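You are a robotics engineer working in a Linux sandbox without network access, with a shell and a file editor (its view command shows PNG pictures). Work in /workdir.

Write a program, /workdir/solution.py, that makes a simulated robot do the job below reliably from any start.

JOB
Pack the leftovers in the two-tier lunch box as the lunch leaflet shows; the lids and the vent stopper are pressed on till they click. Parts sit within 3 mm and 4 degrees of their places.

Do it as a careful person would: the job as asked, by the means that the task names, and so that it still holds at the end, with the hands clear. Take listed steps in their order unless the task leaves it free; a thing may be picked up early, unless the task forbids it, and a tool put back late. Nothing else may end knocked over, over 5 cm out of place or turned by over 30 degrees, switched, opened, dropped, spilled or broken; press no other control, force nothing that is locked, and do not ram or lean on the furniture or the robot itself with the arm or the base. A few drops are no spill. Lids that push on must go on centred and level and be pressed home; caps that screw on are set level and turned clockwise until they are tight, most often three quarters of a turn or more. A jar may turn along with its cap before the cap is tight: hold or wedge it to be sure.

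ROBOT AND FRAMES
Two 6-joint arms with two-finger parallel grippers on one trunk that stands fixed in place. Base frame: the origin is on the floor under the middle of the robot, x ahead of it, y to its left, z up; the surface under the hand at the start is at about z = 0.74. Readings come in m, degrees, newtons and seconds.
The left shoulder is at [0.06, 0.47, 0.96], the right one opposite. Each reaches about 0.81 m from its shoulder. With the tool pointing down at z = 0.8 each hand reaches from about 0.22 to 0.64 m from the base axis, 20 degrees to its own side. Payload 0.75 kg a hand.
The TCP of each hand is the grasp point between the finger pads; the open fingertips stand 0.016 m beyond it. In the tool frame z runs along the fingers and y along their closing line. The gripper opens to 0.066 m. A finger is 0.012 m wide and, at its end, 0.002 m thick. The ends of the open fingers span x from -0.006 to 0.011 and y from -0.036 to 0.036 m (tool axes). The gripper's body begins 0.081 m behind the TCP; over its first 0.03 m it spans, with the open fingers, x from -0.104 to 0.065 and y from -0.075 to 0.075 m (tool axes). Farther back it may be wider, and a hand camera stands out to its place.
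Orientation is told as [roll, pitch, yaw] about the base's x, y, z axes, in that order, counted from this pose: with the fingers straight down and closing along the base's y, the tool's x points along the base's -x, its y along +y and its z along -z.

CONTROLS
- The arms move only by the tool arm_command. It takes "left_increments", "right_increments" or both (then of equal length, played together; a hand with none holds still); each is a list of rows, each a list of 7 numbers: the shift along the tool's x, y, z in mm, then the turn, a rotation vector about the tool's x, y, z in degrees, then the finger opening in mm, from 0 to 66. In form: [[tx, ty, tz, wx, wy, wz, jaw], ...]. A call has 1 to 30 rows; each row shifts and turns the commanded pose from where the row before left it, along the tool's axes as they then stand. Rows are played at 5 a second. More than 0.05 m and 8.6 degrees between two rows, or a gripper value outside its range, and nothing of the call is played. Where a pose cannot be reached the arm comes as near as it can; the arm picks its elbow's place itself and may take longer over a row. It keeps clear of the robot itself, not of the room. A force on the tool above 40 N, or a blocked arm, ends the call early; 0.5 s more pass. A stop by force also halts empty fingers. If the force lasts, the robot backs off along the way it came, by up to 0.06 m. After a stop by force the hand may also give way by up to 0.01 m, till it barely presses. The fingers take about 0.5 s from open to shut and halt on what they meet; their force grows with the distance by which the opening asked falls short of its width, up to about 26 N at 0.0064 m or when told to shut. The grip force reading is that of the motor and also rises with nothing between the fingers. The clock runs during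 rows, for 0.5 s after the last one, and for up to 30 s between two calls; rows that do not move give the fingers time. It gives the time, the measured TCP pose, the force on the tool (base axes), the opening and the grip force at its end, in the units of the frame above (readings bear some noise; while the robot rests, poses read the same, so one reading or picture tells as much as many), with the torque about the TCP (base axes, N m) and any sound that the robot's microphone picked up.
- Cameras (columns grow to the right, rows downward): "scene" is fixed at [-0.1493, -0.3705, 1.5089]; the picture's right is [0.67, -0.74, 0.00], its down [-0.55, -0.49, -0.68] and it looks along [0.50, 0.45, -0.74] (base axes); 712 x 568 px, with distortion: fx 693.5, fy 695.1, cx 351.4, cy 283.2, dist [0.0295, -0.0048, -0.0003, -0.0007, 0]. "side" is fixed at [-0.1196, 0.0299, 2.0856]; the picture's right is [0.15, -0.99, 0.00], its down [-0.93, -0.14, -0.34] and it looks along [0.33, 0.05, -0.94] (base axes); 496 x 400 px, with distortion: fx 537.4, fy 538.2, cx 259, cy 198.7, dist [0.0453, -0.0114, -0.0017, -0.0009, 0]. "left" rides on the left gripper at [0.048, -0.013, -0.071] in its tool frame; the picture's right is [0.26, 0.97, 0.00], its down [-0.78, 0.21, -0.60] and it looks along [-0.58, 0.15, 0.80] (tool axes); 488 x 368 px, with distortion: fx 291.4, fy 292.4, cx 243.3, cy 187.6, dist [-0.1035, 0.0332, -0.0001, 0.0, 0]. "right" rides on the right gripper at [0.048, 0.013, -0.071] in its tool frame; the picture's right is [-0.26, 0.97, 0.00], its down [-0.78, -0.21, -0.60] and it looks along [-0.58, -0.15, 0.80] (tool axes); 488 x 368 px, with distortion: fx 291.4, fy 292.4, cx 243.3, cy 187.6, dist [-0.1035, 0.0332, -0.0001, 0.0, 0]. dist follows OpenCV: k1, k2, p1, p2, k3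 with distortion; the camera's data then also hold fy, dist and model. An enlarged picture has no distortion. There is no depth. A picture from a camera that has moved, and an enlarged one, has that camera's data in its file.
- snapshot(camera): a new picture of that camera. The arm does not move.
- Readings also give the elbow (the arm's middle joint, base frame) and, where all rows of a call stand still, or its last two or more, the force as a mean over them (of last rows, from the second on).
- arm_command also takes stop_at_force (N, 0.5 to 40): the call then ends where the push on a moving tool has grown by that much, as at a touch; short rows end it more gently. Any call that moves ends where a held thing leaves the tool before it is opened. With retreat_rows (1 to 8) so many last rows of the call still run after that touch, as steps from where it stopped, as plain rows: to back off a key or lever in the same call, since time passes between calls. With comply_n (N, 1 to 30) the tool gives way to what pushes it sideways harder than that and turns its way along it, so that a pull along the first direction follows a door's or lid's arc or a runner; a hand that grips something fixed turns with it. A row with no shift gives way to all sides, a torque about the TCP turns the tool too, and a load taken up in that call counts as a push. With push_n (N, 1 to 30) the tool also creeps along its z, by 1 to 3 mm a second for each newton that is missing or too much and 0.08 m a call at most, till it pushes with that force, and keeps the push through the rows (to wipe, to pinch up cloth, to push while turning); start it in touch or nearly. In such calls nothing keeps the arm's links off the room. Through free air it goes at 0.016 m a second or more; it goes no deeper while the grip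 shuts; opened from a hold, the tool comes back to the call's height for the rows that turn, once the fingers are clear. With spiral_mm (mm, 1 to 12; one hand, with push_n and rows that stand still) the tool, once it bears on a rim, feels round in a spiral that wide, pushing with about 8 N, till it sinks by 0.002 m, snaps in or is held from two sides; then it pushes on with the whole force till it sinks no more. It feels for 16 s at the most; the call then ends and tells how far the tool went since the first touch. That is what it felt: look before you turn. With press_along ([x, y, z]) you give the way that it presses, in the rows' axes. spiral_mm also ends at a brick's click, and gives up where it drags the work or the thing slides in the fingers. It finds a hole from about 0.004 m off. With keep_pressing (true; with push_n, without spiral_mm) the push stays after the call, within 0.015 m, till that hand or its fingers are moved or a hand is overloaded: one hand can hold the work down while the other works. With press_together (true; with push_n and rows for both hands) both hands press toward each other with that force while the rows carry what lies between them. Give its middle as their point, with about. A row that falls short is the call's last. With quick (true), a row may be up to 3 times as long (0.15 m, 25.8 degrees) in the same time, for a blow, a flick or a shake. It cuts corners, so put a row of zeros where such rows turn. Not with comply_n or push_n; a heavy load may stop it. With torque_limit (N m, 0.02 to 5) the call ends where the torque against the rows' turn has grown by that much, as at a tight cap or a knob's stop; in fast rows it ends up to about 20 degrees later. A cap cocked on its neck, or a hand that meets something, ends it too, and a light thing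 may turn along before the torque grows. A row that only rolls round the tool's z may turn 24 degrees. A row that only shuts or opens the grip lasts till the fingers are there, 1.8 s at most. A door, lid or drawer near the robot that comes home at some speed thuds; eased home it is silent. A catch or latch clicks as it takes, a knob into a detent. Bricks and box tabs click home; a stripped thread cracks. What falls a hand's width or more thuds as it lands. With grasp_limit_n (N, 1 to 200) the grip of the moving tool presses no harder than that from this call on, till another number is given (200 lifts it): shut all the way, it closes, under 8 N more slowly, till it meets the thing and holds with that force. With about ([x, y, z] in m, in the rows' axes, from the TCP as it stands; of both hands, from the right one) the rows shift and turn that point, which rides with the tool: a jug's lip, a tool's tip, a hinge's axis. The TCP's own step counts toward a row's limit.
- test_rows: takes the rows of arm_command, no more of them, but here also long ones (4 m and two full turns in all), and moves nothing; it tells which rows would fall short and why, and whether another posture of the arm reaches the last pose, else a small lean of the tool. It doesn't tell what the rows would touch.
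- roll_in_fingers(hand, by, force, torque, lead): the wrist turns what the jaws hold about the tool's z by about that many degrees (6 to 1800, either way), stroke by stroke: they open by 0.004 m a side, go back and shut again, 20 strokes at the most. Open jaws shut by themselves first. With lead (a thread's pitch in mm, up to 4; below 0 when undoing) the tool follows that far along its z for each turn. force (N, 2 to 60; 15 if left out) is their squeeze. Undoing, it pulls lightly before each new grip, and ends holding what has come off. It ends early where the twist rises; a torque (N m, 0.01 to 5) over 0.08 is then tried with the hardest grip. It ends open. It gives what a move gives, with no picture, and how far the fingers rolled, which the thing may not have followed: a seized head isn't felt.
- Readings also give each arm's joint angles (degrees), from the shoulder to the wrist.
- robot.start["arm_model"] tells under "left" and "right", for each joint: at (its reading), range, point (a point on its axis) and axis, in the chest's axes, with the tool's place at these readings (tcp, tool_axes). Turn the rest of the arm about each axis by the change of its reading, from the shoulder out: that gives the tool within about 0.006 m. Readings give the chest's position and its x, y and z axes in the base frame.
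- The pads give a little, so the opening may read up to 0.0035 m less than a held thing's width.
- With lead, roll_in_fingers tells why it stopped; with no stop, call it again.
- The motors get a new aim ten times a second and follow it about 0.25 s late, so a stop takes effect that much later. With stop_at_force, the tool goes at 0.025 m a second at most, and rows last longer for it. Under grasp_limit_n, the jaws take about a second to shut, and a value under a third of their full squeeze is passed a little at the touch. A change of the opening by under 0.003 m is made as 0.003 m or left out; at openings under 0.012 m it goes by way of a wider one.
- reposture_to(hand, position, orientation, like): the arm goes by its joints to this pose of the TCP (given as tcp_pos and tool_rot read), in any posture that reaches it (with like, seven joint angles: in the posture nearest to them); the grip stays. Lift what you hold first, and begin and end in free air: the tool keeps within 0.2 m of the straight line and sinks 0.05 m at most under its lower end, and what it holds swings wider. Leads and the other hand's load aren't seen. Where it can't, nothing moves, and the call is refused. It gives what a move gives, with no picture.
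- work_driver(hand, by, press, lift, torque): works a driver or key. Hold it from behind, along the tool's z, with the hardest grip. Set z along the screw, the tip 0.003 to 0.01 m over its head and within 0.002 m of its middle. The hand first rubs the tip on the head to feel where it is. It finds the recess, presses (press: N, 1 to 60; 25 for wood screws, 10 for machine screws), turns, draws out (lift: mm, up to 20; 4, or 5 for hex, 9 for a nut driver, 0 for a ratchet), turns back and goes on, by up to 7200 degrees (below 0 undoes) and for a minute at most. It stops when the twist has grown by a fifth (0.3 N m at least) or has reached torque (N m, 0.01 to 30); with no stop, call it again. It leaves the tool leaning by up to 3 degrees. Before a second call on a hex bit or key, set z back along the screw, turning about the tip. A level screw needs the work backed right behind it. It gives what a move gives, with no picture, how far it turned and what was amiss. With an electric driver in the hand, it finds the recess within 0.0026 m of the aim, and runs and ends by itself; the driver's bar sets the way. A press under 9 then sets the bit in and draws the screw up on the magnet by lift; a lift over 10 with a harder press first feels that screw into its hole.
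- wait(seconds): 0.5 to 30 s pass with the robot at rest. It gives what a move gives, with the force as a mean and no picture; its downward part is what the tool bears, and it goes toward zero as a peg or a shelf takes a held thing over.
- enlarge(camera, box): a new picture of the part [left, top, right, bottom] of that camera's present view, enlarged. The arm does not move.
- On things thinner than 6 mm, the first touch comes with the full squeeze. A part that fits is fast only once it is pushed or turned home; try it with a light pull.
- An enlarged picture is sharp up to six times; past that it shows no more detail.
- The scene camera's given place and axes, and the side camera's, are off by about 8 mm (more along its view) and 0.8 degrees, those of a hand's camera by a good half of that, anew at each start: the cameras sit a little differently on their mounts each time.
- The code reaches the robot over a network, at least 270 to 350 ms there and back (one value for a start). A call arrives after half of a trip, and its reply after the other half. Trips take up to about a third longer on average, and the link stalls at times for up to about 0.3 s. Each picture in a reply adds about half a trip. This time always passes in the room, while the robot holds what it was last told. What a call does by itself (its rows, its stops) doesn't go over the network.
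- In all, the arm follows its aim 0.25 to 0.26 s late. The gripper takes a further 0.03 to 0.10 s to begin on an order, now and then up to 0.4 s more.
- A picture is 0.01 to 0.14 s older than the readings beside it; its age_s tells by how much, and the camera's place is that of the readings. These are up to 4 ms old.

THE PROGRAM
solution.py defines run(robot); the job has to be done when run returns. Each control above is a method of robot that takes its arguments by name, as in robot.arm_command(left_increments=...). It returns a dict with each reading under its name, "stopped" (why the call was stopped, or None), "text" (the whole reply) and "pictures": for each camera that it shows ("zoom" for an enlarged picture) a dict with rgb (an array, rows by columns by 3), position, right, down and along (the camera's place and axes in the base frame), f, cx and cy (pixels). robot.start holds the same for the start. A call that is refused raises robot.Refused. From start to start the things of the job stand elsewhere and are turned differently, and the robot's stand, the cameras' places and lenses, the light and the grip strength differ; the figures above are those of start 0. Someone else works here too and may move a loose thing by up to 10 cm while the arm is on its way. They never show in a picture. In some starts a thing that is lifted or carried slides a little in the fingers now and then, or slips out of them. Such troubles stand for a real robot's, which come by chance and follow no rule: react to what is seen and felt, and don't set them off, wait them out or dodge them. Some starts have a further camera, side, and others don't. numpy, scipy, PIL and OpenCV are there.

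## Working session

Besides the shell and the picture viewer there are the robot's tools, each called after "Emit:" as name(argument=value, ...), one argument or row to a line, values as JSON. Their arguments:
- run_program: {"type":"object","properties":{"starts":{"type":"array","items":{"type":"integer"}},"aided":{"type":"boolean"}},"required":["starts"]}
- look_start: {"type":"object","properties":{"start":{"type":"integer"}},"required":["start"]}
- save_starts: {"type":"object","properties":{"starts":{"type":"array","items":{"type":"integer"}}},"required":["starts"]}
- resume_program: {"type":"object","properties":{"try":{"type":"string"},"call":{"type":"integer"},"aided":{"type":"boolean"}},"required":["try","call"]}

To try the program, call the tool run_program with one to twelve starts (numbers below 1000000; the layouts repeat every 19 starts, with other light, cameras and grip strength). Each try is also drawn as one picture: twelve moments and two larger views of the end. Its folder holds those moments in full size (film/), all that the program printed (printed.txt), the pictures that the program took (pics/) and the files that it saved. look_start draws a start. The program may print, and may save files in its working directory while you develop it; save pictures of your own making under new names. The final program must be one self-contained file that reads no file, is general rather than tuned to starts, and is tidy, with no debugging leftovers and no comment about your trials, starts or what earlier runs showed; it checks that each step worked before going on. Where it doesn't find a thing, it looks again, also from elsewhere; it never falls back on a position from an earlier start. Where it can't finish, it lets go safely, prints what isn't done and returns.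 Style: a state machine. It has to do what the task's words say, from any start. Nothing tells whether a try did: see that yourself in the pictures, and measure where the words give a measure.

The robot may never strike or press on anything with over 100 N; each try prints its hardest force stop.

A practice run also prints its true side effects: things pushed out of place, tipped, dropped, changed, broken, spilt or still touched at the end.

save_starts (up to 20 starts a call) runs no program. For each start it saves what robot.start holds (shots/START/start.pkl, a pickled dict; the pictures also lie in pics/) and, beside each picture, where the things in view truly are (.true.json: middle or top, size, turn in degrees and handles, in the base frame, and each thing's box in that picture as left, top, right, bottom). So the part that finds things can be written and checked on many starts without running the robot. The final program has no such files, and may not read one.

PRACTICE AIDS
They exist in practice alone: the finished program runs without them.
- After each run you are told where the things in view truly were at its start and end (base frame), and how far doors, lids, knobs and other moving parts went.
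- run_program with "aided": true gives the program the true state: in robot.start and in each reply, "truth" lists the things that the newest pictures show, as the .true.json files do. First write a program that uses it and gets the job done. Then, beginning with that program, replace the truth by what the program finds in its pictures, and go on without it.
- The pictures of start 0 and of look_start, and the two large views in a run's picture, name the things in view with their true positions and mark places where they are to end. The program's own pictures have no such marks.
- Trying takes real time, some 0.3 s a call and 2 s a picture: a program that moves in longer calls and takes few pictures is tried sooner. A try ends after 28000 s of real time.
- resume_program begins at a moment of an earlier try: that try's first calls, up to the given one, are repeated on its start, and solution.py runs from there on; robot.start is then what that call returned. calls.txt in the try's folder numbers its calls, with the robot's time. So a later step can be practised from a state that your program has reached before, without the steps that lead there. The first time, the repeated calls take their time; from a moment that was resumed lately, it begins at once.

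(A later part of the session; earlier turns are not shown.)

```bash
cd /workdir && cat build.sh && wc -l src/* && cat src/60_planning.py
```

```text
#!/bin/bash
cd /workdir; cat src/*.py > w/lib.py
if [ -n "$1" ]; then cat w/lib.py dev/rec.py "$@" > solution.py; else cp w/lib.py solution.py; fi
python3 -m py_compile solution.py
    97 src/10_geometry.py
   283 src/20_arm.py
   198 src/30_shapes.py
   391 src/40_vision.py
    65 src/50_survey.py
   136 src/55_scene.py
   258 src/60_planning.py
    76 src/70_eyes.py
   521 src/80_job.py
  2025 total


# ---------------------------------------------------------------- planning

RELEASE = 3.5 * MM  # the fingers let go with this much play
HOVER_ROOM = 14 * MM
NEAR_BODY = 0.235
OVERSHOOT = MM * np.array([-10.0, 0.0, -18.0])  # how far toward the robot's body a command may lead the tool
RELAY_COST, BARE_TABLE_COST = 3.0, 3.0
SIGHT = np.array([0.0, -0.27, 1.0])  # a line of sight, in the camera's axes, that passes well clear of the fingers


def backed(tool, distance):
    """A tool pose, drawn back along the fingers."""
    return tool @ pose(-distance * UP)


def tool_pose(x, y, z, yaw, pitch):
    return pose((x, y, z), tool_rotation(yaw * DEG, pitch * DEG))


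def parking(arm):
    return tool_pose(0.30, 0.42 * arm.outward, 1.0, -35 * arm.outward, 5)


def release_opening(hold):
    return max(hold.width + RELEASE, 13 * MM)


class Leg:
    """One carry by one arm: the thing, taken as its twin, is set down at place.

    The last leg ends at the thing's goal, or by its offset beside or above it. A short one only shifts
    the thing there from close by.
    """

    def __init__(self, arm, twin, grip, opening, place, cost):
        self.arm, self.twin, self.grip, self.opening, self.place, self.cost = arm, twin, grip, opening, place, cost
        self.last, self.short, self.offset = True, False, np.zeros(3)

    @property
    def closing_line(self):
        """The level direction in which the fingers stand apart when they let go."""
        line = (self.place @ self.grip)[:3, 1] * (1, 1, 0)
        return line / norm(line)


class Planner:
    """Chooses arms, grips and ways."""

    def __init__(self, scene, arms):
        self.scene, self.arms = scene, arms
        # After a setback the costs are shaken by whim, so that another grip or view gets its turn.
        self.whim, self.dice = 0.0, np.random.default_rng(0)

    def room(self, tools, gap, ignore=(), load=None):
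        """Least distance from the hand, and the points of its load, to the things, for each tool pose."""
        points, radii = hand_points(gap)
        if load is not None:
            points, radii = np.vstack([points, load]), np.r_[radii, np.zeros(len(load))]
        rooms = []
        for batch in np.array_split(tools, len(tools) // 100 + 1):
            world = points @ batch[:, :3, :3].transpose(0, 2, 1) + batch[:, None, :3, 3]
            rooms.append((self.scene.clearance(world, ignore, HOVER_ROOM + 7 * MM) - radii).min(1))
        return np.concatenate(rooms)

    def make_way(self, arm):
        """Parks the other arm."""
        for other in self.arms:
            if other is not arm and norm((other.tool - parking(other))[:3, 3]) > 60 * MM:
                other.follow(self.way(other, parking(other)))

    def reaches(self, arm, target, opening, caution=1.0):
        """Whether an arm can come down to a pose, also by the robot's own word where its body is near."""
        near = apply(target, hand_points(opening)[0])[:, 0].min() < NEAR_BODY
        try:
            path = arm.line([raised(target, 80 * MM), shifted(target, near * caution * OVERSHOOT)], 60 * MM)
        except OutOfReach:
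            return False
        if near:
            self.make_way(arm)
        return not near or arm.allows(path, opening)

    def awkwardness(self, arm, tools, gap, ignore):
        """A cost for each tool pose, which is infinite where the arm cannot work from it."""
        lean = np.arccos(np.clip(-tools[..., 2, 2], -1, 1))
        wrist = tools[..., :3, 3] - arm.WRIST * tools[..., :3, 2] - arm.shoulder
        reach = np.maximum(np.linalg.norm(wrist, axis=-1), np.linalg.norm(wrist + 60 * MM * UP, axis=-1))
        roll = wrap(np.arctan2(-tools[..., 0, 1], tools[..., 1, 1]) - np.arctan2(wrist[..., 1], wrist[..., 0]))
        cost = (lean / (20 * DEG)) ** 2 + (np.maximum(reach - 0.555, 0) / 0.025) ** 2 + (roll / (170 * DEG)) ** 4
        cost += self.whim * self.dice.random(cost.shape)
        cost[(lean > 55 * DEG) | (reach > arm.SPAN - 4 * MM) | (np.abs(roll) > 160 * DEG)] = np.inf
        possible = np.isfinite(cost)
        if possible.any():
            lifted = tools[possible] + (pose(25 * MM * UP) - np.eye(4))
            room = np.min([self.room(at, gap, ignore) for at in (tools[possible], backed(tools[possible], 50 * MM), lifted)], 0)
            cost[possible] += np.where(room > 0.3 * MM, (np.maximum(5 * MM - room, 0) / (2.5 * MM)) ** 2, np.inf)
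        return cost

    def options(self, arm, kind, where, gap, ignore):
        """Tool poses and their costs for a thing at a pose, by grip and twin."""
        tools = where @ np.array(kind.twins)[None] @ np.array(kind.hold.grips)[:, None]
        return tools, self.awkwardness(arm, tools, gap, ignore) + np.array(kind.hold.tolls)[:, None]

    def picks(self, arm, kind, where, ignore):
        """Like options, with a wide or else a narrow opening, which is returned too."""
        wide, narrow = min(WIDE_OPEN, kind.hold.width + 14 * MM), release_opening(kind.hold) + 2 * MM
        tools, costs = self.options(arm, kind, where, wide, ignore)
        tight = self.options(arm, kind, where, narrow, ignore)[1] + 1.5
        costs[np.isinf(tight)] = np.inf  # the fingers would close on something else
        return tools, np.minimum(costs, tight), np.where(costs <= tight, wide, narrow)

    def places(self, arm, kind, where, ignore):
        opening = release_opening(kind.hold)
        tools, costs = self.options(arm, kind, where, opening, ignore)
        return tools, costs, np.full(costs.shape, opening)

    def best_leg(self, arm, kind, picks, places, caution, bound=np.inf):
        """The cheapest pair of a pick and a place with the same grip, or None if none costs less than bound."""
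        while True:
            totals = picks[1].min(1) + places[1].min(1)
            grip = totals.argmin()
            if totals[grip] >= bound:
                return None
            pick, place = (grip, picks[1][grip].argmin()), (grip, places[1][grip].argmin())
            if not self.reaches(arm, picks[0][pick], picks[2][pick], caution):
                picks[1][pick] = np.inf
            elif not self.reaches(arm, places[0][place], places[2][place], caution):
                places[1][place] = np.inf
            else:
                return Leg(arm, kind.twins[pick[1]], kind.hold.grips[grip], picks[2][pick],
                           places[0][place] @ inverse(kind.hold.grips[grip]), totals[grip])

    def spots(self, thing, arms, goal, count=2):
        """Free places, well apart, where a thing can be left for some arms; best on the tray or the mat."""
        scene, kind = self.scene, thing.kind
        known = np.vstack([other.points[:, :2] for other in scene.things if other.kind not in (DECK, LEAFLET)])
        border = cv2.convexHull(known.astype(np.float32))
        grid = product(*(np.arange(low, high, 15 * MM) for low, high in zip(known.min(0), known.max(0))))
        ranked = []
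        for x, y in grid:
            reach = max(norm(arm.shoulder[:2] - (x, y)) for arm in arms)
            if reach < 0.68 and cv2.pointPolygonTest(border, (x, y), True) > kind.size[0] / 2:
                basin = scene.under((x, y, 1.0), thing)
                if basin is None or basin.kind in FIXTURES:
                    cost = max(reach, 0.52) + 0.05 * norm(thing.middle[:2] - (x, y))
                    ranked.append((cost, x, y, scene.ground((x, y, 1.0), thing)))
        ranked.sort()
        outline = kind.footprint + 5 * MM * UP
        found = []
        for yaw in yaw_of(goal) + np.arange(0, kind.period or 0.1, np.pi / 4):
            wheres = np.array([flat_pose(x, y, z, yaw) for _, x, y, z in ranked]).reshape(-1, 4, 4)
            points = outline @ wheres[:, :3, :3].transpose(0, 2, 1) + wheres[:, None, :3, 3]
            wheres = wheres[scene.free(points, thing)]
            bare = wheres[:, 2, 3] < TABLE_Z + MM
            for group in (wheres[~bare], wheres[bare]):
                for _ in range(count):
                    found += list(group[:1])
                    group = group[np.linalg.norm((group - group[:1])[:, :2, 3], axis=1) > 40 * MM]
        return found

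    def trouble(self, thing, goal):
        """A rough cost for choosing between like things: a near and upright one comes first."""
        return norm(thing.middle - goal[:3, 3]) + 0.2 * tilt_of(thing.pose) + self.whim * self.dice.random()

    def plan(self, thing, goal, caution):
        """The next leg that takes a thing toward its goal, or None."""
        kind, ignore = thing.kind, [thing]
        picks = {arm: self.picks(arm, kind, thing.pose, ignore) for arm in self.arms}
        places = {arm: self.places(arm, kind, goal, ignore) for arm in self.arms}
        upright = tilt_of(thing.pose) < 30 * DEG
        legs = [self.best_leg(arm, kind, picks[arm], places[arm], caution) for arm in self.arms if upright]
        best = min(filter(None, legs), key=lambda leg: leg.cost, default=None)
        for first, second in product(self.arms, repeat=2):
            least = picks[first][1].min() + places[second][1].min() + RELAY_COST
            for spot in self.spots(thing, (first, second), goal) if least < (best.cost if best else np.inf) else ():
                toll = RELAY_COST + BARE_TABLE_COST * (spot[2, 3] < TABLE_Z + MM)
                bound = (best.cost if best else np.inf) - toll
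                if least - RELAY_COST >= bound:
                    continue
                onward = self.best_leg(second, kind, self.picks(second, kind, spot, ignore), places[second],
                                       caution, bound - picks[first][1].min())
                leg = onward and self.best_leg(first, kind, picks[first], self.places(first, kind, spot, ignore),
                                               caution, bound - onward.cost)
                if leg:
                    best, leg.last = leg, False
                    leg.cost += onward.cost + toll
        return best

    def touch(self, thing):
        """The best arm to press a thing home, and the tool's pose in the thing's frame."""
        kind, choices = thing.kind, []
        grips = (np.array(kind.twins)[None] @ np.array(kind.press.grips)[:, None]).reshape(-1, 4, 4)
        for arm in self.arms:
            costs = self.awkwardness(arm, thing.pose @ grips, kind.press.gap, self.scene.all_of(kind))
            choices += [(cost, arm, grip) for cost, grip in zip(costs, grips) if cost < np.inf]
        for _, arm, grip in sorted(choices, key=lambda choice: choice[0]):
            if self.reaches(arm, thing.pose @ grip, kind.press.gap):
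                return arm, grip
        raise OutOfReach()

    def vantages(self, point, distance):
        """Up to three arms and tool poses for looking down on a point: from above first, then from other sides."""
        arm = min(self.arms, key=lambda arm: norm(arm.shoulder - point))
        tools = np.array([pose(rotation=tool_rotation(yaw * DEG, pitch * DEG))
                          for yaw in range(-180, 180, 15) for pitch in range(-30, 25, 6)])
        cameras = tools @ arm.mount
        sights = cameras[:, :3, :3] @ SIGHT / norm(SIGHT)
        tools[:, :3, 3] = point - distance * sights - cameras[:, :3, 3]
        costs, slants = self.awkwardness(arm, tools, WIDE_OPEN, ()), np.arccos(-sights[:, 2])
        yaws = np.array([yaw_of(tool) for tool in tools])
        for usual_slant in (15 * DEG, 45 * DEG, 45 * DEG):
            ranked = np.argsort(costs + (slants / usual_slant) ** 2)[:np.isfinite(costs).sum()]
            best = next((index for index in ranked if self.reaches(arm, tools[index], WIDE_OPEN)), None)
            if best is None:
                return
            yield arm, tools[best]
            costs[(np.abs(wrap(yaws - yaws[best])) < 70 * DEG) | (sights @ sights[best] > np.cos(15 * DEG))] = np.inf

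    def hover(self, tool, gap, load):
        """The lowest pose straight above a tool pose from which on the hand and its load stay well clear."""
        return self.first_clear([raised(tool, height) for height in np.arange(0, 160, 2) * MM], gap, load)

    def stand_off(self, tool):
        """Likewise along the fingers, for the empty hand at any opening."""
        return self.first_clear([backed(tool, back) for back in np.arange(24, 160, 4) * MM], WIDE_OPEN, TIP[None])

    def afar(self, tool, load):
        """A pose well back from a tool pose, for a first view of the place."""
        tools = np.array([backed(tool, 110 * MM), backed(tool, 70 * MM), raised(tool, 60 * MM)])
        return tools[np.minimum(self.room(tools, WIDE_OPEN, load=load), 9 * MM).argmax()]

    def first_clear(self, tools, gap, load):
        near = self.room(np.array(tools), gap, self.scene.all_of(DECK, LEAFLET), load) < HOVER_ROOM
        return tools[min(len(tools) - 1, np.flatnonzero(near).max(initial=-1) + 1)]

    def way(self, arm, target):
        """Joint readings that take the hand and its load over all things to a pose."""
        load = arm.load_points
        points = np.vstack([hand_points(WIDE_OPEN)[0], *([load] if arm.load else [])])
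        skyline = max(thing.points[:, 2].max() for thing in self.scene.things if thing.kind not in FIXTURES)
        ways = []
        for inward, lift in product((0.0, 0.1, -0.08), (22 * MM, 60 * MM)):
            ends = [raised(end, max(0.0, skyline + lift - apply(end, points)[:, 2].min())) for end in (arm.tool, target)]
            corners = [ends[0], *(shifted(end, (-inward, 0, 0)) for end in ends if inward), ends[1]]
            try:
                rise, whole = len(arm.line(corners[:1], 35 * MM)), arm.line([*corners, target], 35 * MM)
                across = whole[max(0, rise - 2):len(arm.line(corners, 35 * MM))]
            except OutOfReach:
                continue
            room = self.room(np.array([arm.true_tool(q) for q in across]), WIDE_OPEN, load=load).min()
            if room > 8 * MM:
                return whole
            ways.append((room, whole))
        room, whole = max(ways, key=lambda way: way[0], default=(-1.0, None))
        if room < 0:
            raise OutOfReach()
        return whole
```

```bash
cd /workdir && cat src/80_job.py | head -420
```

```text
# ---------------------------------------------------------------- the job

class Step:
    """One part of the leaflet: a kind of thing and its place in mm, on the box's topmost tier or on its lid.

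    The long side of the box runs along x, and row 1 is the one farther from the robot. A part that sits on
    another follows it by the share snug. Where the fingers have no room, they let it go from the height fall.
    """

    def __init__(self, kind, x, row, z, yaw=0, on=None, snug=0.0, fall=0):
        self.kind, self.x, self.row, self.z, self.yaw = kind, x * MM, row, z * MM, yaw * DEG
        self.on, self.snug, self.fall = on, snug, fall * MM


ROWS, ROW_OFFSET = (1, -1), 31 * MM
STEPS = [
    Step(DIVIDER, 0, 0, 4, 90),
    *(Step(CHICKEN, -51, row, 4) for row in ROWS),
    *(Step(SPINACH, -51, row, 26, on=CHICKEN, snug=0.5) for row in ROWS),
    *(Step(RICE, 51, row, 4) for row in ROWS),
    Step(UPPER_TIER, 0, 0, 48),
    Step(DIVIDER, 0, 0, 10, 90),
    *(Step(POT, -51, row, 10) for row in ROWS),
    *(step for row in ROWS for step in (Step(POT_LID, -51, row, 29, on=POT, snug=1.0),
                                        Step(SEALED_POT, -51, row, 10))),
    *(Step(CUP, 51, row, 10) for row in ROWS),
    *(Step(PLUM, 51, row, 14, on=CUP, snug=0.5, fall=10) for row in ROWS),
    Step(BOX_LID, 0, 0, 45),
    Step(STOPPER, 0, 0, 29),
]
GUIDED = (DIVIDER, POT_LID, STOPPER, *COVERS)  # parts that their seats hold in place
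TOLERANCES = {**dict.fromkeys(GUIDED, 3.0), POT: 2.3}  # a pot is set more exactly once it is closed

# Tool poses from which the table is surveyed: x, y, z, yaw and pitch.
OUTLOOKS = {
    "right": [(0.38, -0.26, 1.06, 0, 20), (0.33, -0.12, 1.06, 0, 15), (0.30, -0.04, 0.98, 90, 10),
              (0.30, -0.08, 0.92, 30, 5), (0.38, -0.08, 0.97, -90, 10), (0.46, -0.20, 1.02, -165, 15),
              (0.46, -0.20, 0.96, -10, 5)],
    "left": [(0.33, 0.08, 1.04, -60, 15), (0.30, 0.03, 0.97, -90, 10), (0.34, 0.04, 0.92, -60, 0),
             (0.34, 0.20, 1.06, 0, 15), (0.45, 0.20, 1.02, -165, 15), (0.38, 0.42, 1.06, 0, 20),
             (0.38, 0.26, 0.97, 90, 10), (0.42, 0.52, 0.96, -60, 10)],
}
PATIENCE = 10  # setbacks that one step may have
NUDGES = MM * np.array([(0, 0, 0), (0, 0, 0), (0, 1.3, 0), (0, -1.3, 0), (1.3, 0, 0), (-1.3, 0, 0)])
HARDEST_PUSH = 33.0
SHORT_LIFT, IN_THE_CUP = 4 * MM, 7 * MM


class Job:
    """The state machine. Each state is a method that returns the next state."""

    def __init__(self, robot):
        self.robot, self.scene = robot, Scene()
        self.arms = [Arm(robot, "right"), Arm(robot, "left")]
        self.planner, self.eyes = Planner(self.scene, self.arms), Eyes(robot, self.scene)
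        self.todo, self.doubtful, self.taken_up = list(STEPS), [], []
        self.placed = {}  # the step of each thing that is done
        self.box, self.far_row = None, 1  # the topmost tier or lid, and the side of its far row
        self.arm, self.thing, self.leg = self.arms[0], None, None
        self.previewed = self.origin = self.last_seen = None
        self.setbacks = self.corrections = self.relays = self.jams = 0

    def run(self):
        state = self.survey
        while state:
            try:
                state = state()
            except (Interrupted, OutOfReach, self.robot.Refused) as trouble:
                self.arm = getattr(trouble, "arm", self.arm)
                state = self.setback(self.recover)

    def setback(self, remedy):
        """Counts a setback. When patience is at an end, only what puts the load down is still tried."""
        self.setbacks += 1
        self.planner.whim = 0.5 * (self.setbacks - 1)
        if self.setbacks > PATIENCE + 5:
            return self.report
        if self.setbacks > PATIENCE + 3 and self.arm.load:
            return self.let_go
        if self.setbacks > PATIENCE and remedy != self.recover:
            return self.put_back if self.arm.load else self.finish
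        return remedy

    # -- places

    @property
    def step(self):
        return self.todo[0]

    @property
    def clicked(self):
        return any(arm.clicked for arm in self.arms)

    def contents(self):
        """The loose things in the open tier."""
        return [thing for thing in self.scene.in_the_open() if thing.packed and thing.kind not in (LOWER_TIER, *GUIDED)]

    def nominal_goal(self, step):
        proud = step.kind.press.proud if step.kind.press and not self.clicked else 0.0
        return self.box.pose @ flat_pose(step.x, step.row * self.far_row * ROW_OFFSET, step.z + proud, step.yaw)

    def base(self, step):
        """The packed thing that a step's part sits on, or None."""
        return min((thing for thing in self.scene.packed() if thing.kind is step.on),
                   key=lambda thing: norm((thing.pose - self.nominal_goal(step))[:2, 3]), default=None)

    def goal(self, step=None):
        step = step or self.step
        goal, base = self.nominal_goal(step), self.base(step)
        return shifted(goal, step.snug * (base.pose - goal)[:3, 3] * (1, 1, 0)) if base else goal

    def destination(self):
        """Where the thing of the present leg is to be let go."""
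        if not self.leg.last:
            return self.leg.place
        return self.goal() @ pose(NUDGES[self.jams] + self.leg.offset) @ self.leg.place

    def over_destination(self):
        return self.planner.hover(self.destination() @ inverse(self.arm.held), self.arm.gap, self.arm.load_points)

    def in_place(self, thing, shift, yaw):
        """Whether a thing stands upright within so many mm and degrees of its goal."""
        off, period = inverse(self.goal(self.placed.get(thing))) @ thing.pose, thing.kind.period
        turned = abs(wrap(yaw_of(off), period)) if period else 0.0
        return norm(off[:2, 3]) < shift * MM and turned < yaw * DEG and tilt_of(off) < 20 * DEG

    # -- moves

    def travel(self, arm, target):
        self.planner.make_way(arm)
        self.arm = arm
        arm.follow(self.planner.way(arm, target))

    def close_in(self, arm, target, thing):
        """Looks from afar, then from the pose that target gives; tells whether a thing is where it should be."""
        self.travel(arm, self.planner.afar(target(), arm.load_points))
        self.eyes.look()
        if thing and self.eyes.misses(thing):
            return False
        arm.move(target())
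        self.eyes.look()
        return not (thing and self.eyes.misses(thing))

    def lower(self, tool, entry):
        """Brings the tool down by stages from the height entry to just over a pose; tells whether the way was free."""
        arm, near = self.arm, 3 * MM
        entry = max(entry, near)
        arm.move(raised(tool, entry), step=10 * MM)
        arm.settle(raised(tool, entry), 0.5 * MM)
        for height in [*np.linspace(entry, near, int((entry + 8 * MM) / (11 * MM)) + 1)[1:], 0.7 * MM]:
            if height < near:
                arm.settle(raised(tool, near), 0.6 * MM, 3)
            for _ in range(2):  # friction alone may hold the arm back once
                arm.move(raised(tool, height), step=6 * MM)
                if (arm.tool - tool)[2, 3] < height + 3.2 * MM:
                    break
            else:
                return False
        return True

    def withdraw(self):
        """Takes the fingers away from what they touched, up to where they can open wide."""
        with suppress(OutOfReach):
            self.arm.move(self.planner.stand_off(self.arm.tool), step=9 * MM)
        self.arm.fingers(WIDE_OPEN, 1, grasp_limit_n=FIRM)

    def tour(self, arm, shift=(0, 0)):
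        """Views of the table from all outlooks of an arm, shifted sideways, and their pictures."""
        self.arm, views, pictures = arm, [], []
        arm.error = arm.surveyed
        for outlook in OUTLOOKS[arm.side]:
            with suppress(OutOfReach):
                arm.move(shifted(tool_pose(*outlook), (*shift, 0)), step=45 * MM)
                pictures.append(self.eyes.picture(arm))
                views.append(View(arm, pictures[-1], self.scene.things))
        arm.move(parking(arm), step=45 * MM)
        return views, pictures

    def look_round(self, kind, middle, levels):
        """Looks at a place from three sides; returns the clearest unknown thing of a kind near it, or None."""
        vantages = list(self.planner.vantages(np.r_[middle[:2], max(levels)], 0.24 + kind.size[0] / 2))
        if not vantages:
            return None
        self.eyes.begin(vantages[0][0], {})
        for arm, tool in vantages:
            self.travel(arm, tool)
            self.eyes.look()
        finds = [find for level in levels
                 for find in self.scene.locate(kind, self.eyes.views, np.r_[middle[:2], level], 0.16, 8)]
        quality, thing = max(finds, key=lambda find: find[0], default=(0.0, None))
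        return thing if quality > 0.55 else None

    def forget(self, thing):
        """Gives up the known place of a thing."""
        if thing in self.scene.things:
            self.scene.things.remove(thing)
        self.scene.missing.append(thing.kind)
        self.last_seen = thing.middle

    def lose(self, thing):
        self.forget(thing)
        return self.setback(self.search)

    # -- states: finding

    def survey(self):
        """Calibrates both arms and finds the things."""
        for self.arm in self.arms:
            self.arm.reposture(raised(parking(self.arm), 0.1))
        views = []
        for arm in self.arms:
            own, pictures = self.tour(arm)
            arm.balance = white_balance(pictures)
            calibrate_mount(arm, pictures)
            views += own
        for view in views:
            view.hide_fingers()
        rough_calibration(views)
        self.scene.take_stock(views, DISTINCT, 0.3)
        self.scene.register(views, (20, 12, 8, 4))
        self.scene.take_stock(views, INVENTORY)
        self.scene.register(views, (5, 3, 3))
        for arm in self.arms:
            arm.surveyed = arm.error
        return self.sweep if self.scene.missing else self.choose

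    def sweep(self):
        """Looks over the whole table again, from other places, for what is missing."""
        angle, views = 2.4 * self.setbacks, []
        for arm in self.arms:
            self.travel(arm, parking(arm))
            views += self.tour(arm, (0.02 * np.cos(angle) - 0.02, 0.04 * np.sin(angle)))[0]
        for view in views:
            view.hide_fingers()
        self.scene.take_stock(views, self.scene.missing)
        return self.choose

    def search(self):
        """Looks round the place where the present step's thing was last."""
        levels = [TABLE_MIDDLE[2]]
        if norm((self.last_seen - self.box.middle)[:2]) < 0.16:
            levels.append(self.goal()[2, 3])
        thing = self.look_round(self.step.kind, self.last_seen, levels)
        if thing:
            self.scene.add_find(thing)
            self.scene.set_on_ground(thing, 7 * MM)
            self.thing, thing.inspected = thing, True
        return self.choose

    def find_box(self):
        """Looks round the place where the box was."""
        box = self.box
        with self.scene.without(self.scene.packed()):
            found = self.look_round(box.kind, box.middle, [box.pose[2, 3]])
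        if found is None:
            return self.setback(self.find_box)
        yaw = yaw_of(box.pose) + wrap(yaw_of(found.pose) - yaw_of(box.pose), np.pi)
        self.scene.move_packed(flat_pose(*found.pose[:2, 3], box.pose[2, 3], yaw) @ inverse(box.pose))
        return self.choose

    def claim_box(self):
        """Takes the lower tier as the box, with the chicken's end toward the nearer shoulder."""
        if LOWER_TIER in self.scene.missing:
            return self.setback(self.sweep)
        self.box = self.scene.all_of(LOWER_TIER)[0]
        self.box.packed = True
        nearest = min((arm.shoulder - self.box.middle for arm in self.arms), key=norm)
        if self.box.pose[:3, 0] @ nearest > 0:
            self.box.pose = self.box.pose @ flat_pose(0, 0, 0, np.pi)
        self.far_row = -np.sign(self.box.pose[:3, 1] @ nearest)
        return self.choose

    # -- states: packing

    def choose(self):
        if not self.todo or self.setbacks > PATIENCE:
            return self.finish
        if self.box is None:
            return self.claim_box
        kind = self.step.kind
        if kind in self.scene.missing:
            return self.setback(self.sweep if self.last_seen is None or self.setbacks % 3 == 2 else self.search)
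        if self.thing not in self.scene.things:
            self.thing = min((thing for thing in self.scene.all_of(kind) if not thing.packed),
                             key=lambda thing: self.planner.trouble(thing, self.goal()))
        if kind is STOPPER and not self.thing.inspected:  # from afar it looks the same standing and lying
            self.forget(self.thing)
            return self.search
        if self.in_place(self.thing, 6, 10):
            self.thing.packed = True
            return self.press if kind.press and not self.clicked else self.check
        return self.plan

    def plan(self):
        thing, before = self.thing, self.leg
        fall = 0.0 if self.in_place(thing, 9, 20) else self.step.fall
        goal = raised(self.goal(), fall)
        leg = self.leg = self.planner.plan(thing, goal, 1.0) or self.planner.plan(thing, goal, 0.3)
        self.jams = 0
        if leg is None:
            return self.lose(thing)
        if not leg.last:
            self.relays += 1
            return self.approach if self.relays < 3 else self.setback(self.approach)
        way = difference(thing.pose @ leg.twin, leg.place)
        leg.short = thing.packed and thing.kind not in GUIDED and norm(way[:3]) < 9 * MM and norm(way[3:]) < 20 * DEG
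        leg.place, leg.offset = inverse(goal) @ leg.place, fall * UP
        line = leg.closing_line
        if leg.short and before and before.last and before.arm is leg.arm and before.closing_line @ line > 0.8:
            miss = (inverse(goal) @ thing.pose)[:3, 3]  # the same grip tends to miss to the same side
            leg.offset = np.clip((before.offset - 0.6 * miss) @ line, -2.5 * MM, 2.5 * MM) * line
        return self.approach if leg.short else self.preview

    def preview(self):
        """Looks at the goal with the empty hand, in the posture in which the thing will be brought."""
        arm, grip, base = self.leg.arm, self.leg.grip, self.base(self.step)
        bulk = apply(inverse(grip), self.thing.kind.bulk)
        self.eyes.begin(arm, {thing: leeway(1.5, 0.3, 1) for thing in (self.thing, base) if thing})
        if not self.close_in(arm, lambda: self.planner.hover(self.destination() @ grip, WIDE_OPEN, bulk), self.box):
            return self.setback(self.find_box)
        self.previewed = arm.error, self.box.pose
        return self.approach

    def approach(self):
        leg, thing = self.leg, self.thing
        self.eyes.begin(leg.arm, {} if leg.short else {thing: leeway(4, 0.7, 5)})
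        found = self.close_in(leg.arm, lambda: self.planner.stand_off(thing.pose @ leg.twin @ leg.grip), thing)
        return self.grasp if found else self.lose(thing)

    def grasp(self):
        arm, thing, hold = self.arm, self.thing, self.thing.kind.hold
        self.origin = thing.pose @ self.leg.twin
        tool = self.origin @ self.leg.grip
        arm.fingers(self.leg.opening, 1)
        arm.move(backed(tool, 22 * MM), step=15 * MM)
        arm.settle(backed(tool, 22 * MM), 1.2 * MM, 3)
        arm.move(tool, step=8 * MM)
        if arm.settle(tool, 0.7 * MM, 4) > 3.5 * MM:
            self.withdraw()
            return self.lose(thing)
        self.scene.things.remove(thing)
        arm.load, arm.held, thing.packed = thing, inverse(self.leg.grip), False
        arm.fingers(0.0, 2, grasp_limit_n=hold.squeeze)
        if arm.holding:  # the fingers centre it along their closing line only
            arm.held = shifted(arm.held, (inverse(arm.tool) @ self.origin - arm.held)[:3, 3] * (1, 0, 1))
            arm.move(raised(arm.tool, SHORT_LIFT) if self.leg.short
                     else self.planner.hover(arm.tool, hold.width, arm.load_points), step=12 * MM)
        if not arm.holding:
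            return self.dropped
        return self.set_down if self.leg.short else self.carry

    def carry(self):
        arm, error = self.arm, None
        if self.leg.last:
            error, box_pose = self.previewed
            self.scene.move_packed(box_pose @ inverse(self.box.pose))
        self.eyes.begin(arm, {}, error)
        watched = self.box if self.leg.last and self.step.kind not in COVERS else None
        found = self.close_in(arm, self.over_destination, watched)
        if not arm.holding:
            return self.dropped
        return self.set_down if found else self.setback(self.put_back)

    def set_down(self):
        tool = self.destination() @ inverse(self.arm.held)
        if self.leg.last and self.leg.offset[2]:
            self.arm.move(tool, step=6 * MM)
            free = self.arm.settle(tool, 0.4 * MM, 8) < 2 * MM
        else:
            free = self.lower(tool, SHORT_LIFT if self.leg.short else (self.over_destination() - tool)[2, 3] - 9 * MM)
        if free or self.leg.short or not self.leg.last:
            return self.release
        self.arm.move(self.over_destination(), step=10 * MM)
        self.jams += 1
        return self.carry if self.jams < len(NUDGES) else self.setback(self.put_back)

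    def release(self):
        arm, thing = self.arm, self.thing
        thing.pose, thing.packed = self.goal() if self.leg.last else self.leg.place, self.leg.last
        for rider in self.scene.packed():
            above = (rider.pose - self.origin)[:3, 3]
            if norm(above[:2]) < IN_THE_CUP and 0 < above[2] < thing.kind.size[2] + 2 * MM:
                rider.pose = shifted(rider.pose, (thing.pose - self.origin)[:3, 3])
        self.scene.things.append(thing)
        arm.load = None
        arm.fingers(max(release_opening(thing.kind.hold), arm.gap + RELEASE), 2)
        self.withdraw()
        return self.choose

    def press(self):
        """Presses a lid or the stopper harder and harder till it clicks."""
        thing, press = self.thing, self.thing.kind.press
        arm, grip = self.planner.touch(thing)
        self.eyes.begin(arm, {thing: leeway(3, 1, 2)})
        if not self.close_in(arm, lambda: self.planner.stand_off(thing.pose @ grip), thing):
            return self.lose(thing)
        if not self.in_place(thing, 5, 4):
            return self.setback(self.plan)
        tool = thing.pose @ grip
        arm.fingers(press.gap, 1)
        seated = self.lower(tool, 12 * MM)
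        for force in range(8, 48, 4) if seated else ():
            clicked = self.clicked
            arm.push(arm.joints_for(raised(tool, (arm.tool - tool)[2, 3]), arm.q), [force - 2, force, force])
            if clicked or arm.force[2] > HARDEST_PUSH:
                arm.push(arm.q, [force * 2 / 3, force / 3, 0])
                break
        self.withdraw()
        if not self.clicked:
            return self.setback(self.press if seated and self.setbacks % 2 == 0 else self.plan)
        thing.pose = raised(thing.pose, (self.goal() - thing.pose)[2, 3])
        return self.tick_off if thing.kind is POT_LID else self.check

    def check(self):
        """Measures from above where the part has come to sit, and has it set again if it is off."""
        thing, kind = self.thing, self.thing.kind
        for arm, tool in self.planner.vantages(self.box.pose[:3, 3] + 30 * MM * UP, 0.29):
            self.eyes.begin(arm, {**dict.fromkeys(self.contents(), leeway(2, 0.3, 2)), thing: leeway(4, 0.3, 5)})
```

```bash
cd /workdir && sed -n 420,530p src/80_job.py; cat src/70_eyes.py
```

```text
            self.eyes.begin(arm, {**dict.fromkeys(self.contents(), leeway(2, 0.3, 2)), thing: leeway(4, 0.3, 5)})
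            self.travel(arm, tool)
            self.eyes.look()
            self.eyes.look(ROUND_SIGHT)
            if kind not in COVERS and self.eyes.misses(self.box):
                return self.setback(self.find_box)
            if not self.eyes.misses(thing):
                break
        else:
            return self.lose(thing)
        slack = 0.25 * max(0, self.corrections - 2)
        if self.in_place(thing, TOLERANCES.get(kind, 1.5 + slack), 2.7 + slack):
            return self.tick_off
        self.corrections += 1
        if self.corrections < 7 and not self.clicked:
            return self.plan
        if not self.clicked:
            self.doubtful.append(kind)
        return self.tick_off

    def tick_off(self):
        thing, base, scene = self.thing, self.base(self.step), self.scene
        thing.pose = raised(thing.pose, (self.goal() - thing.pose)[2, 3])
        if thing.kind is DIVIDER:
            thing.pose = self.goal()
        elif thing.kind is POT_LID:
            scene.things[:] = [other for other in scene.things if other not in (thing, base)]
            scene.things.append(Thing(SEALED_POT, raised(thing.pose, (base.pose - thing.pose)[2, 3])))
        elif thing.kind in COVERS:
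            scene.things[:] = [other for other in scene.things if not other.packed or other.kind.floor or other is thing]
            yaw = yaw_of(self.box.pose) + wrap(yaw_of(thing.pose) - yaw_of(self.box.pose), np.pi)
            self.box, thing.pose = thing, flat_pose(*thing.pose[:3, 3], yaw)
        self.placed[thing] = self.todo.pop(0)
        self.thing = self.leg = self.last_seen = None
        self.setbacks = self.corrections = self.relays = self.planner.whim = 0
        for arm in self.arms:
            arm.clicked = False
        return self.choose if thing.kind is POT_LID else self.audit

    def audit(self):
        """Takes up again the step of a part that the last check shows to be shifted or gone."""
        for thing in self.contents():
            step = self.placed.get(thing)
            if step is None or self.taken_up.count(step) >= 3 or thing.kind is POT:  # sauce may glare; its lid will tell
                continue
            gone = self.eyes.misses(thing)
            if gone or not self.in_place(thing, 2.3, 3.2):
                self.todo.insert(0, self.placed.pop(thing))
                self.taken_up.append(step)
                self.thing = thing
                return self.lose(thing) if gone else self.plan
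        return self.choose

    # -- states: trouble and the end

    def recover(self):
        """Frees the arm after a move that was cut short."""
        arm = self.arm
        arm.regain(25 * MM if arm.tool[2, 3] < TABLE_Z + 0.22 else 0.0)
        if arm.load:
            return self.put_back if arm.holding else self.dropped
        self.withdraw()
        return self.choose if self.scene.all_of(*INVENTORY) else self.survey

    def dropped(self):
        arm, thing = self.arm, self.thing
        thing.pose, arm.load = arm.tool @ arm.held, None
        arm.fingers(self.leg.opening, 1)
        self.withdraw()
        return self.lose(thing)

    def put_back(self):
        self.leg.place, self.leg.last, self.leg.short = self.origin, False, False
        return self.carry

    def let_go(self):
        """Lowers the load straight down till it rests on something, and opens the hand."""
        arm = self.arm
        arm.command, height = arm.read, apply(arm.tool, arm.load_points)[:, 2].min() - TABLE_Z
        with suppress(Interrupted):
            arm.play([raised(arm.read, -depth) for depth in np.arange(0, height, 4 * MM)], stop_at_force=8)
        arm.command, arm.load = arm.read, None
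        arm.fingers(min(WIDE_OPEN, arm.gap + 10 * MM))
        arm.regain(80 * MM)
        return self.finish

    def finish(self):
        for arm in self.arms:
            self.travel(arm, parking(arm))
        return self.report

    def report(self):
        if self.todo:
            print("Not done:", ", ".join(step.kind.name for step in self.todo))
        if self.doubtful:
            print("Perhaps out of place:", ", ".join(kind.name for kind in self.doubtful))
        if not self.todo and not self.doubtful:
            print("The lunch box is packed.")


def run(robot):
    Job(robot).run()


# ---------------------------------------------------------------- looking from close by

WHOLE, ROUND_SIGHT = (0.0, 0.0, 1.0, 1.0), (0.25, 0.03, 0.75, 0.53)  # parts of a hand camera's picture


class Eyes:
    """Takes series of pictures with a hand camera, and keeps the scene and the arm's calibration true to them."""

    def __init__(self, robot, scene):
        self.robot, self.scene = robot, scene
        self.arm, self.views, self.beliefs = None, [], []

    def picture(self, arm, part=WHOLE):
        height, width = self.robot.start["pictures"][arm.side]["rgb"].shape[:2]
        box = np.multiply(part, (width, height, width, height)).round().astype(int).tolist()
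        return self.robot.enlarge(camera=arm.side, box=box)["pictures"]["zoom"]

    def begin(self, arm, doubts, error=None):
        """Starts a series in one posture of the arm, whose error may be known. Some things may be off by a doubt."""
        arm.error = arm.expected = arm.surveyed if error is None else error
        arm.spread = arm.LOCAL_SPREAD * (1.0 if error is None else 0.4)
        self.arm, self.views = arm, []
        packed = [thing for thing in self.scene.packed() if thing not in doubts]
        self.beliefs = [Belief([thing], doubts.get(thing, leeway(0.7, 0.3, 0.7)))
                        for thing in self.scene.things if thing not in packed and thing.kind not in FIXTURES]
        if packed:
            self.beliefs.append(Belief(packed, leeway(1.5, 0.1, 0.7)))

    def look(self, part=WHOLE):
        view = View(self.arm, self.picture(self.arm, part), self.scene.things)
        view.hide_fingers()
        if self.arm.load:
            self.fit_load(view)
        self.views.append(view)
        things = [thing for thing in self.scene.in_the_open() if thing.kind not in FIXTURES]
        for reach in (14, 7, 4, 3):
            sightings = [Sighting(view, thing, reach) for view in self.views for thing in things]
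            things = list(dict.fromkeys(s.thing for s in sightings if s.visible))
            clear = [s for s in sightings if s.visible > 8 and len(s.points) > 0.4 * s.visible]
            adjust(clear, self.beliefs, [self.arm], max(1.0, reach / 3), 2)

    def fit_load(self, view):
        """Finds how the thing in the fingers sits, and hides it in the view. Returns the agreement."""
        arm, thing = view.arm, view.arm.load
        tool, sway = arm.true_tool(view.q), thing.kind.hold.sway
        thing.pose = tool @ arm.held
        spread = np.r_[1.2 * MM, 0.4 * MM, 2.5 * MM, sway, sway, DEG if thing.kind.period else 0.0]
        view.things = ()
        result = fit(thing, [view], spread, (20, 10, 5, 4), tool @ pose(TIP / 2))
        view.things = self.scene.things
        arm.held = inverse(tool) @ thing.pose
        for body in thing.kind.bodies:
            local = apply(inverse(view.camera) @ thing.pose, body)
            view.cover(view.pixels(np.c_[local[:, :2], np.maximum(local[:, 2], 0.01)]), 3)
        return result

    def misses(self, thing):
        """Whether the newest view shows that a thing is not where it should be, or that it fits better close by.

        The box is judged together with what is in it.
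        """
        view, group = self.views[-1], [thing]
        if thing.packed and thing.kind in (LOWER_TIER, *COVERS):
            group = [member for member in self.scene.in_the_open() if member.packed]
        quality, seen = agreement([Sighting(view, member, 3) for member in group])
        if seen < 0.15 or quality < 0.45:
            return seen >= 0.15
        quality = max(quality, agreement([Sighting(view, thing, 3)])[0])
        if quality > 0.85:
            return False
        foot = np.r_[thing.middle[:2], thing.points[:, 2].min()]
        with self.scene.without(group):
            rivals = self.scene.locate(thing.kind, [view], foot, 60 * MM)
        return any(other > quality + 0.15 and norm((rival.middle - thing.middle)[:2]) > 6 * MM for other, rival in rivals)
```

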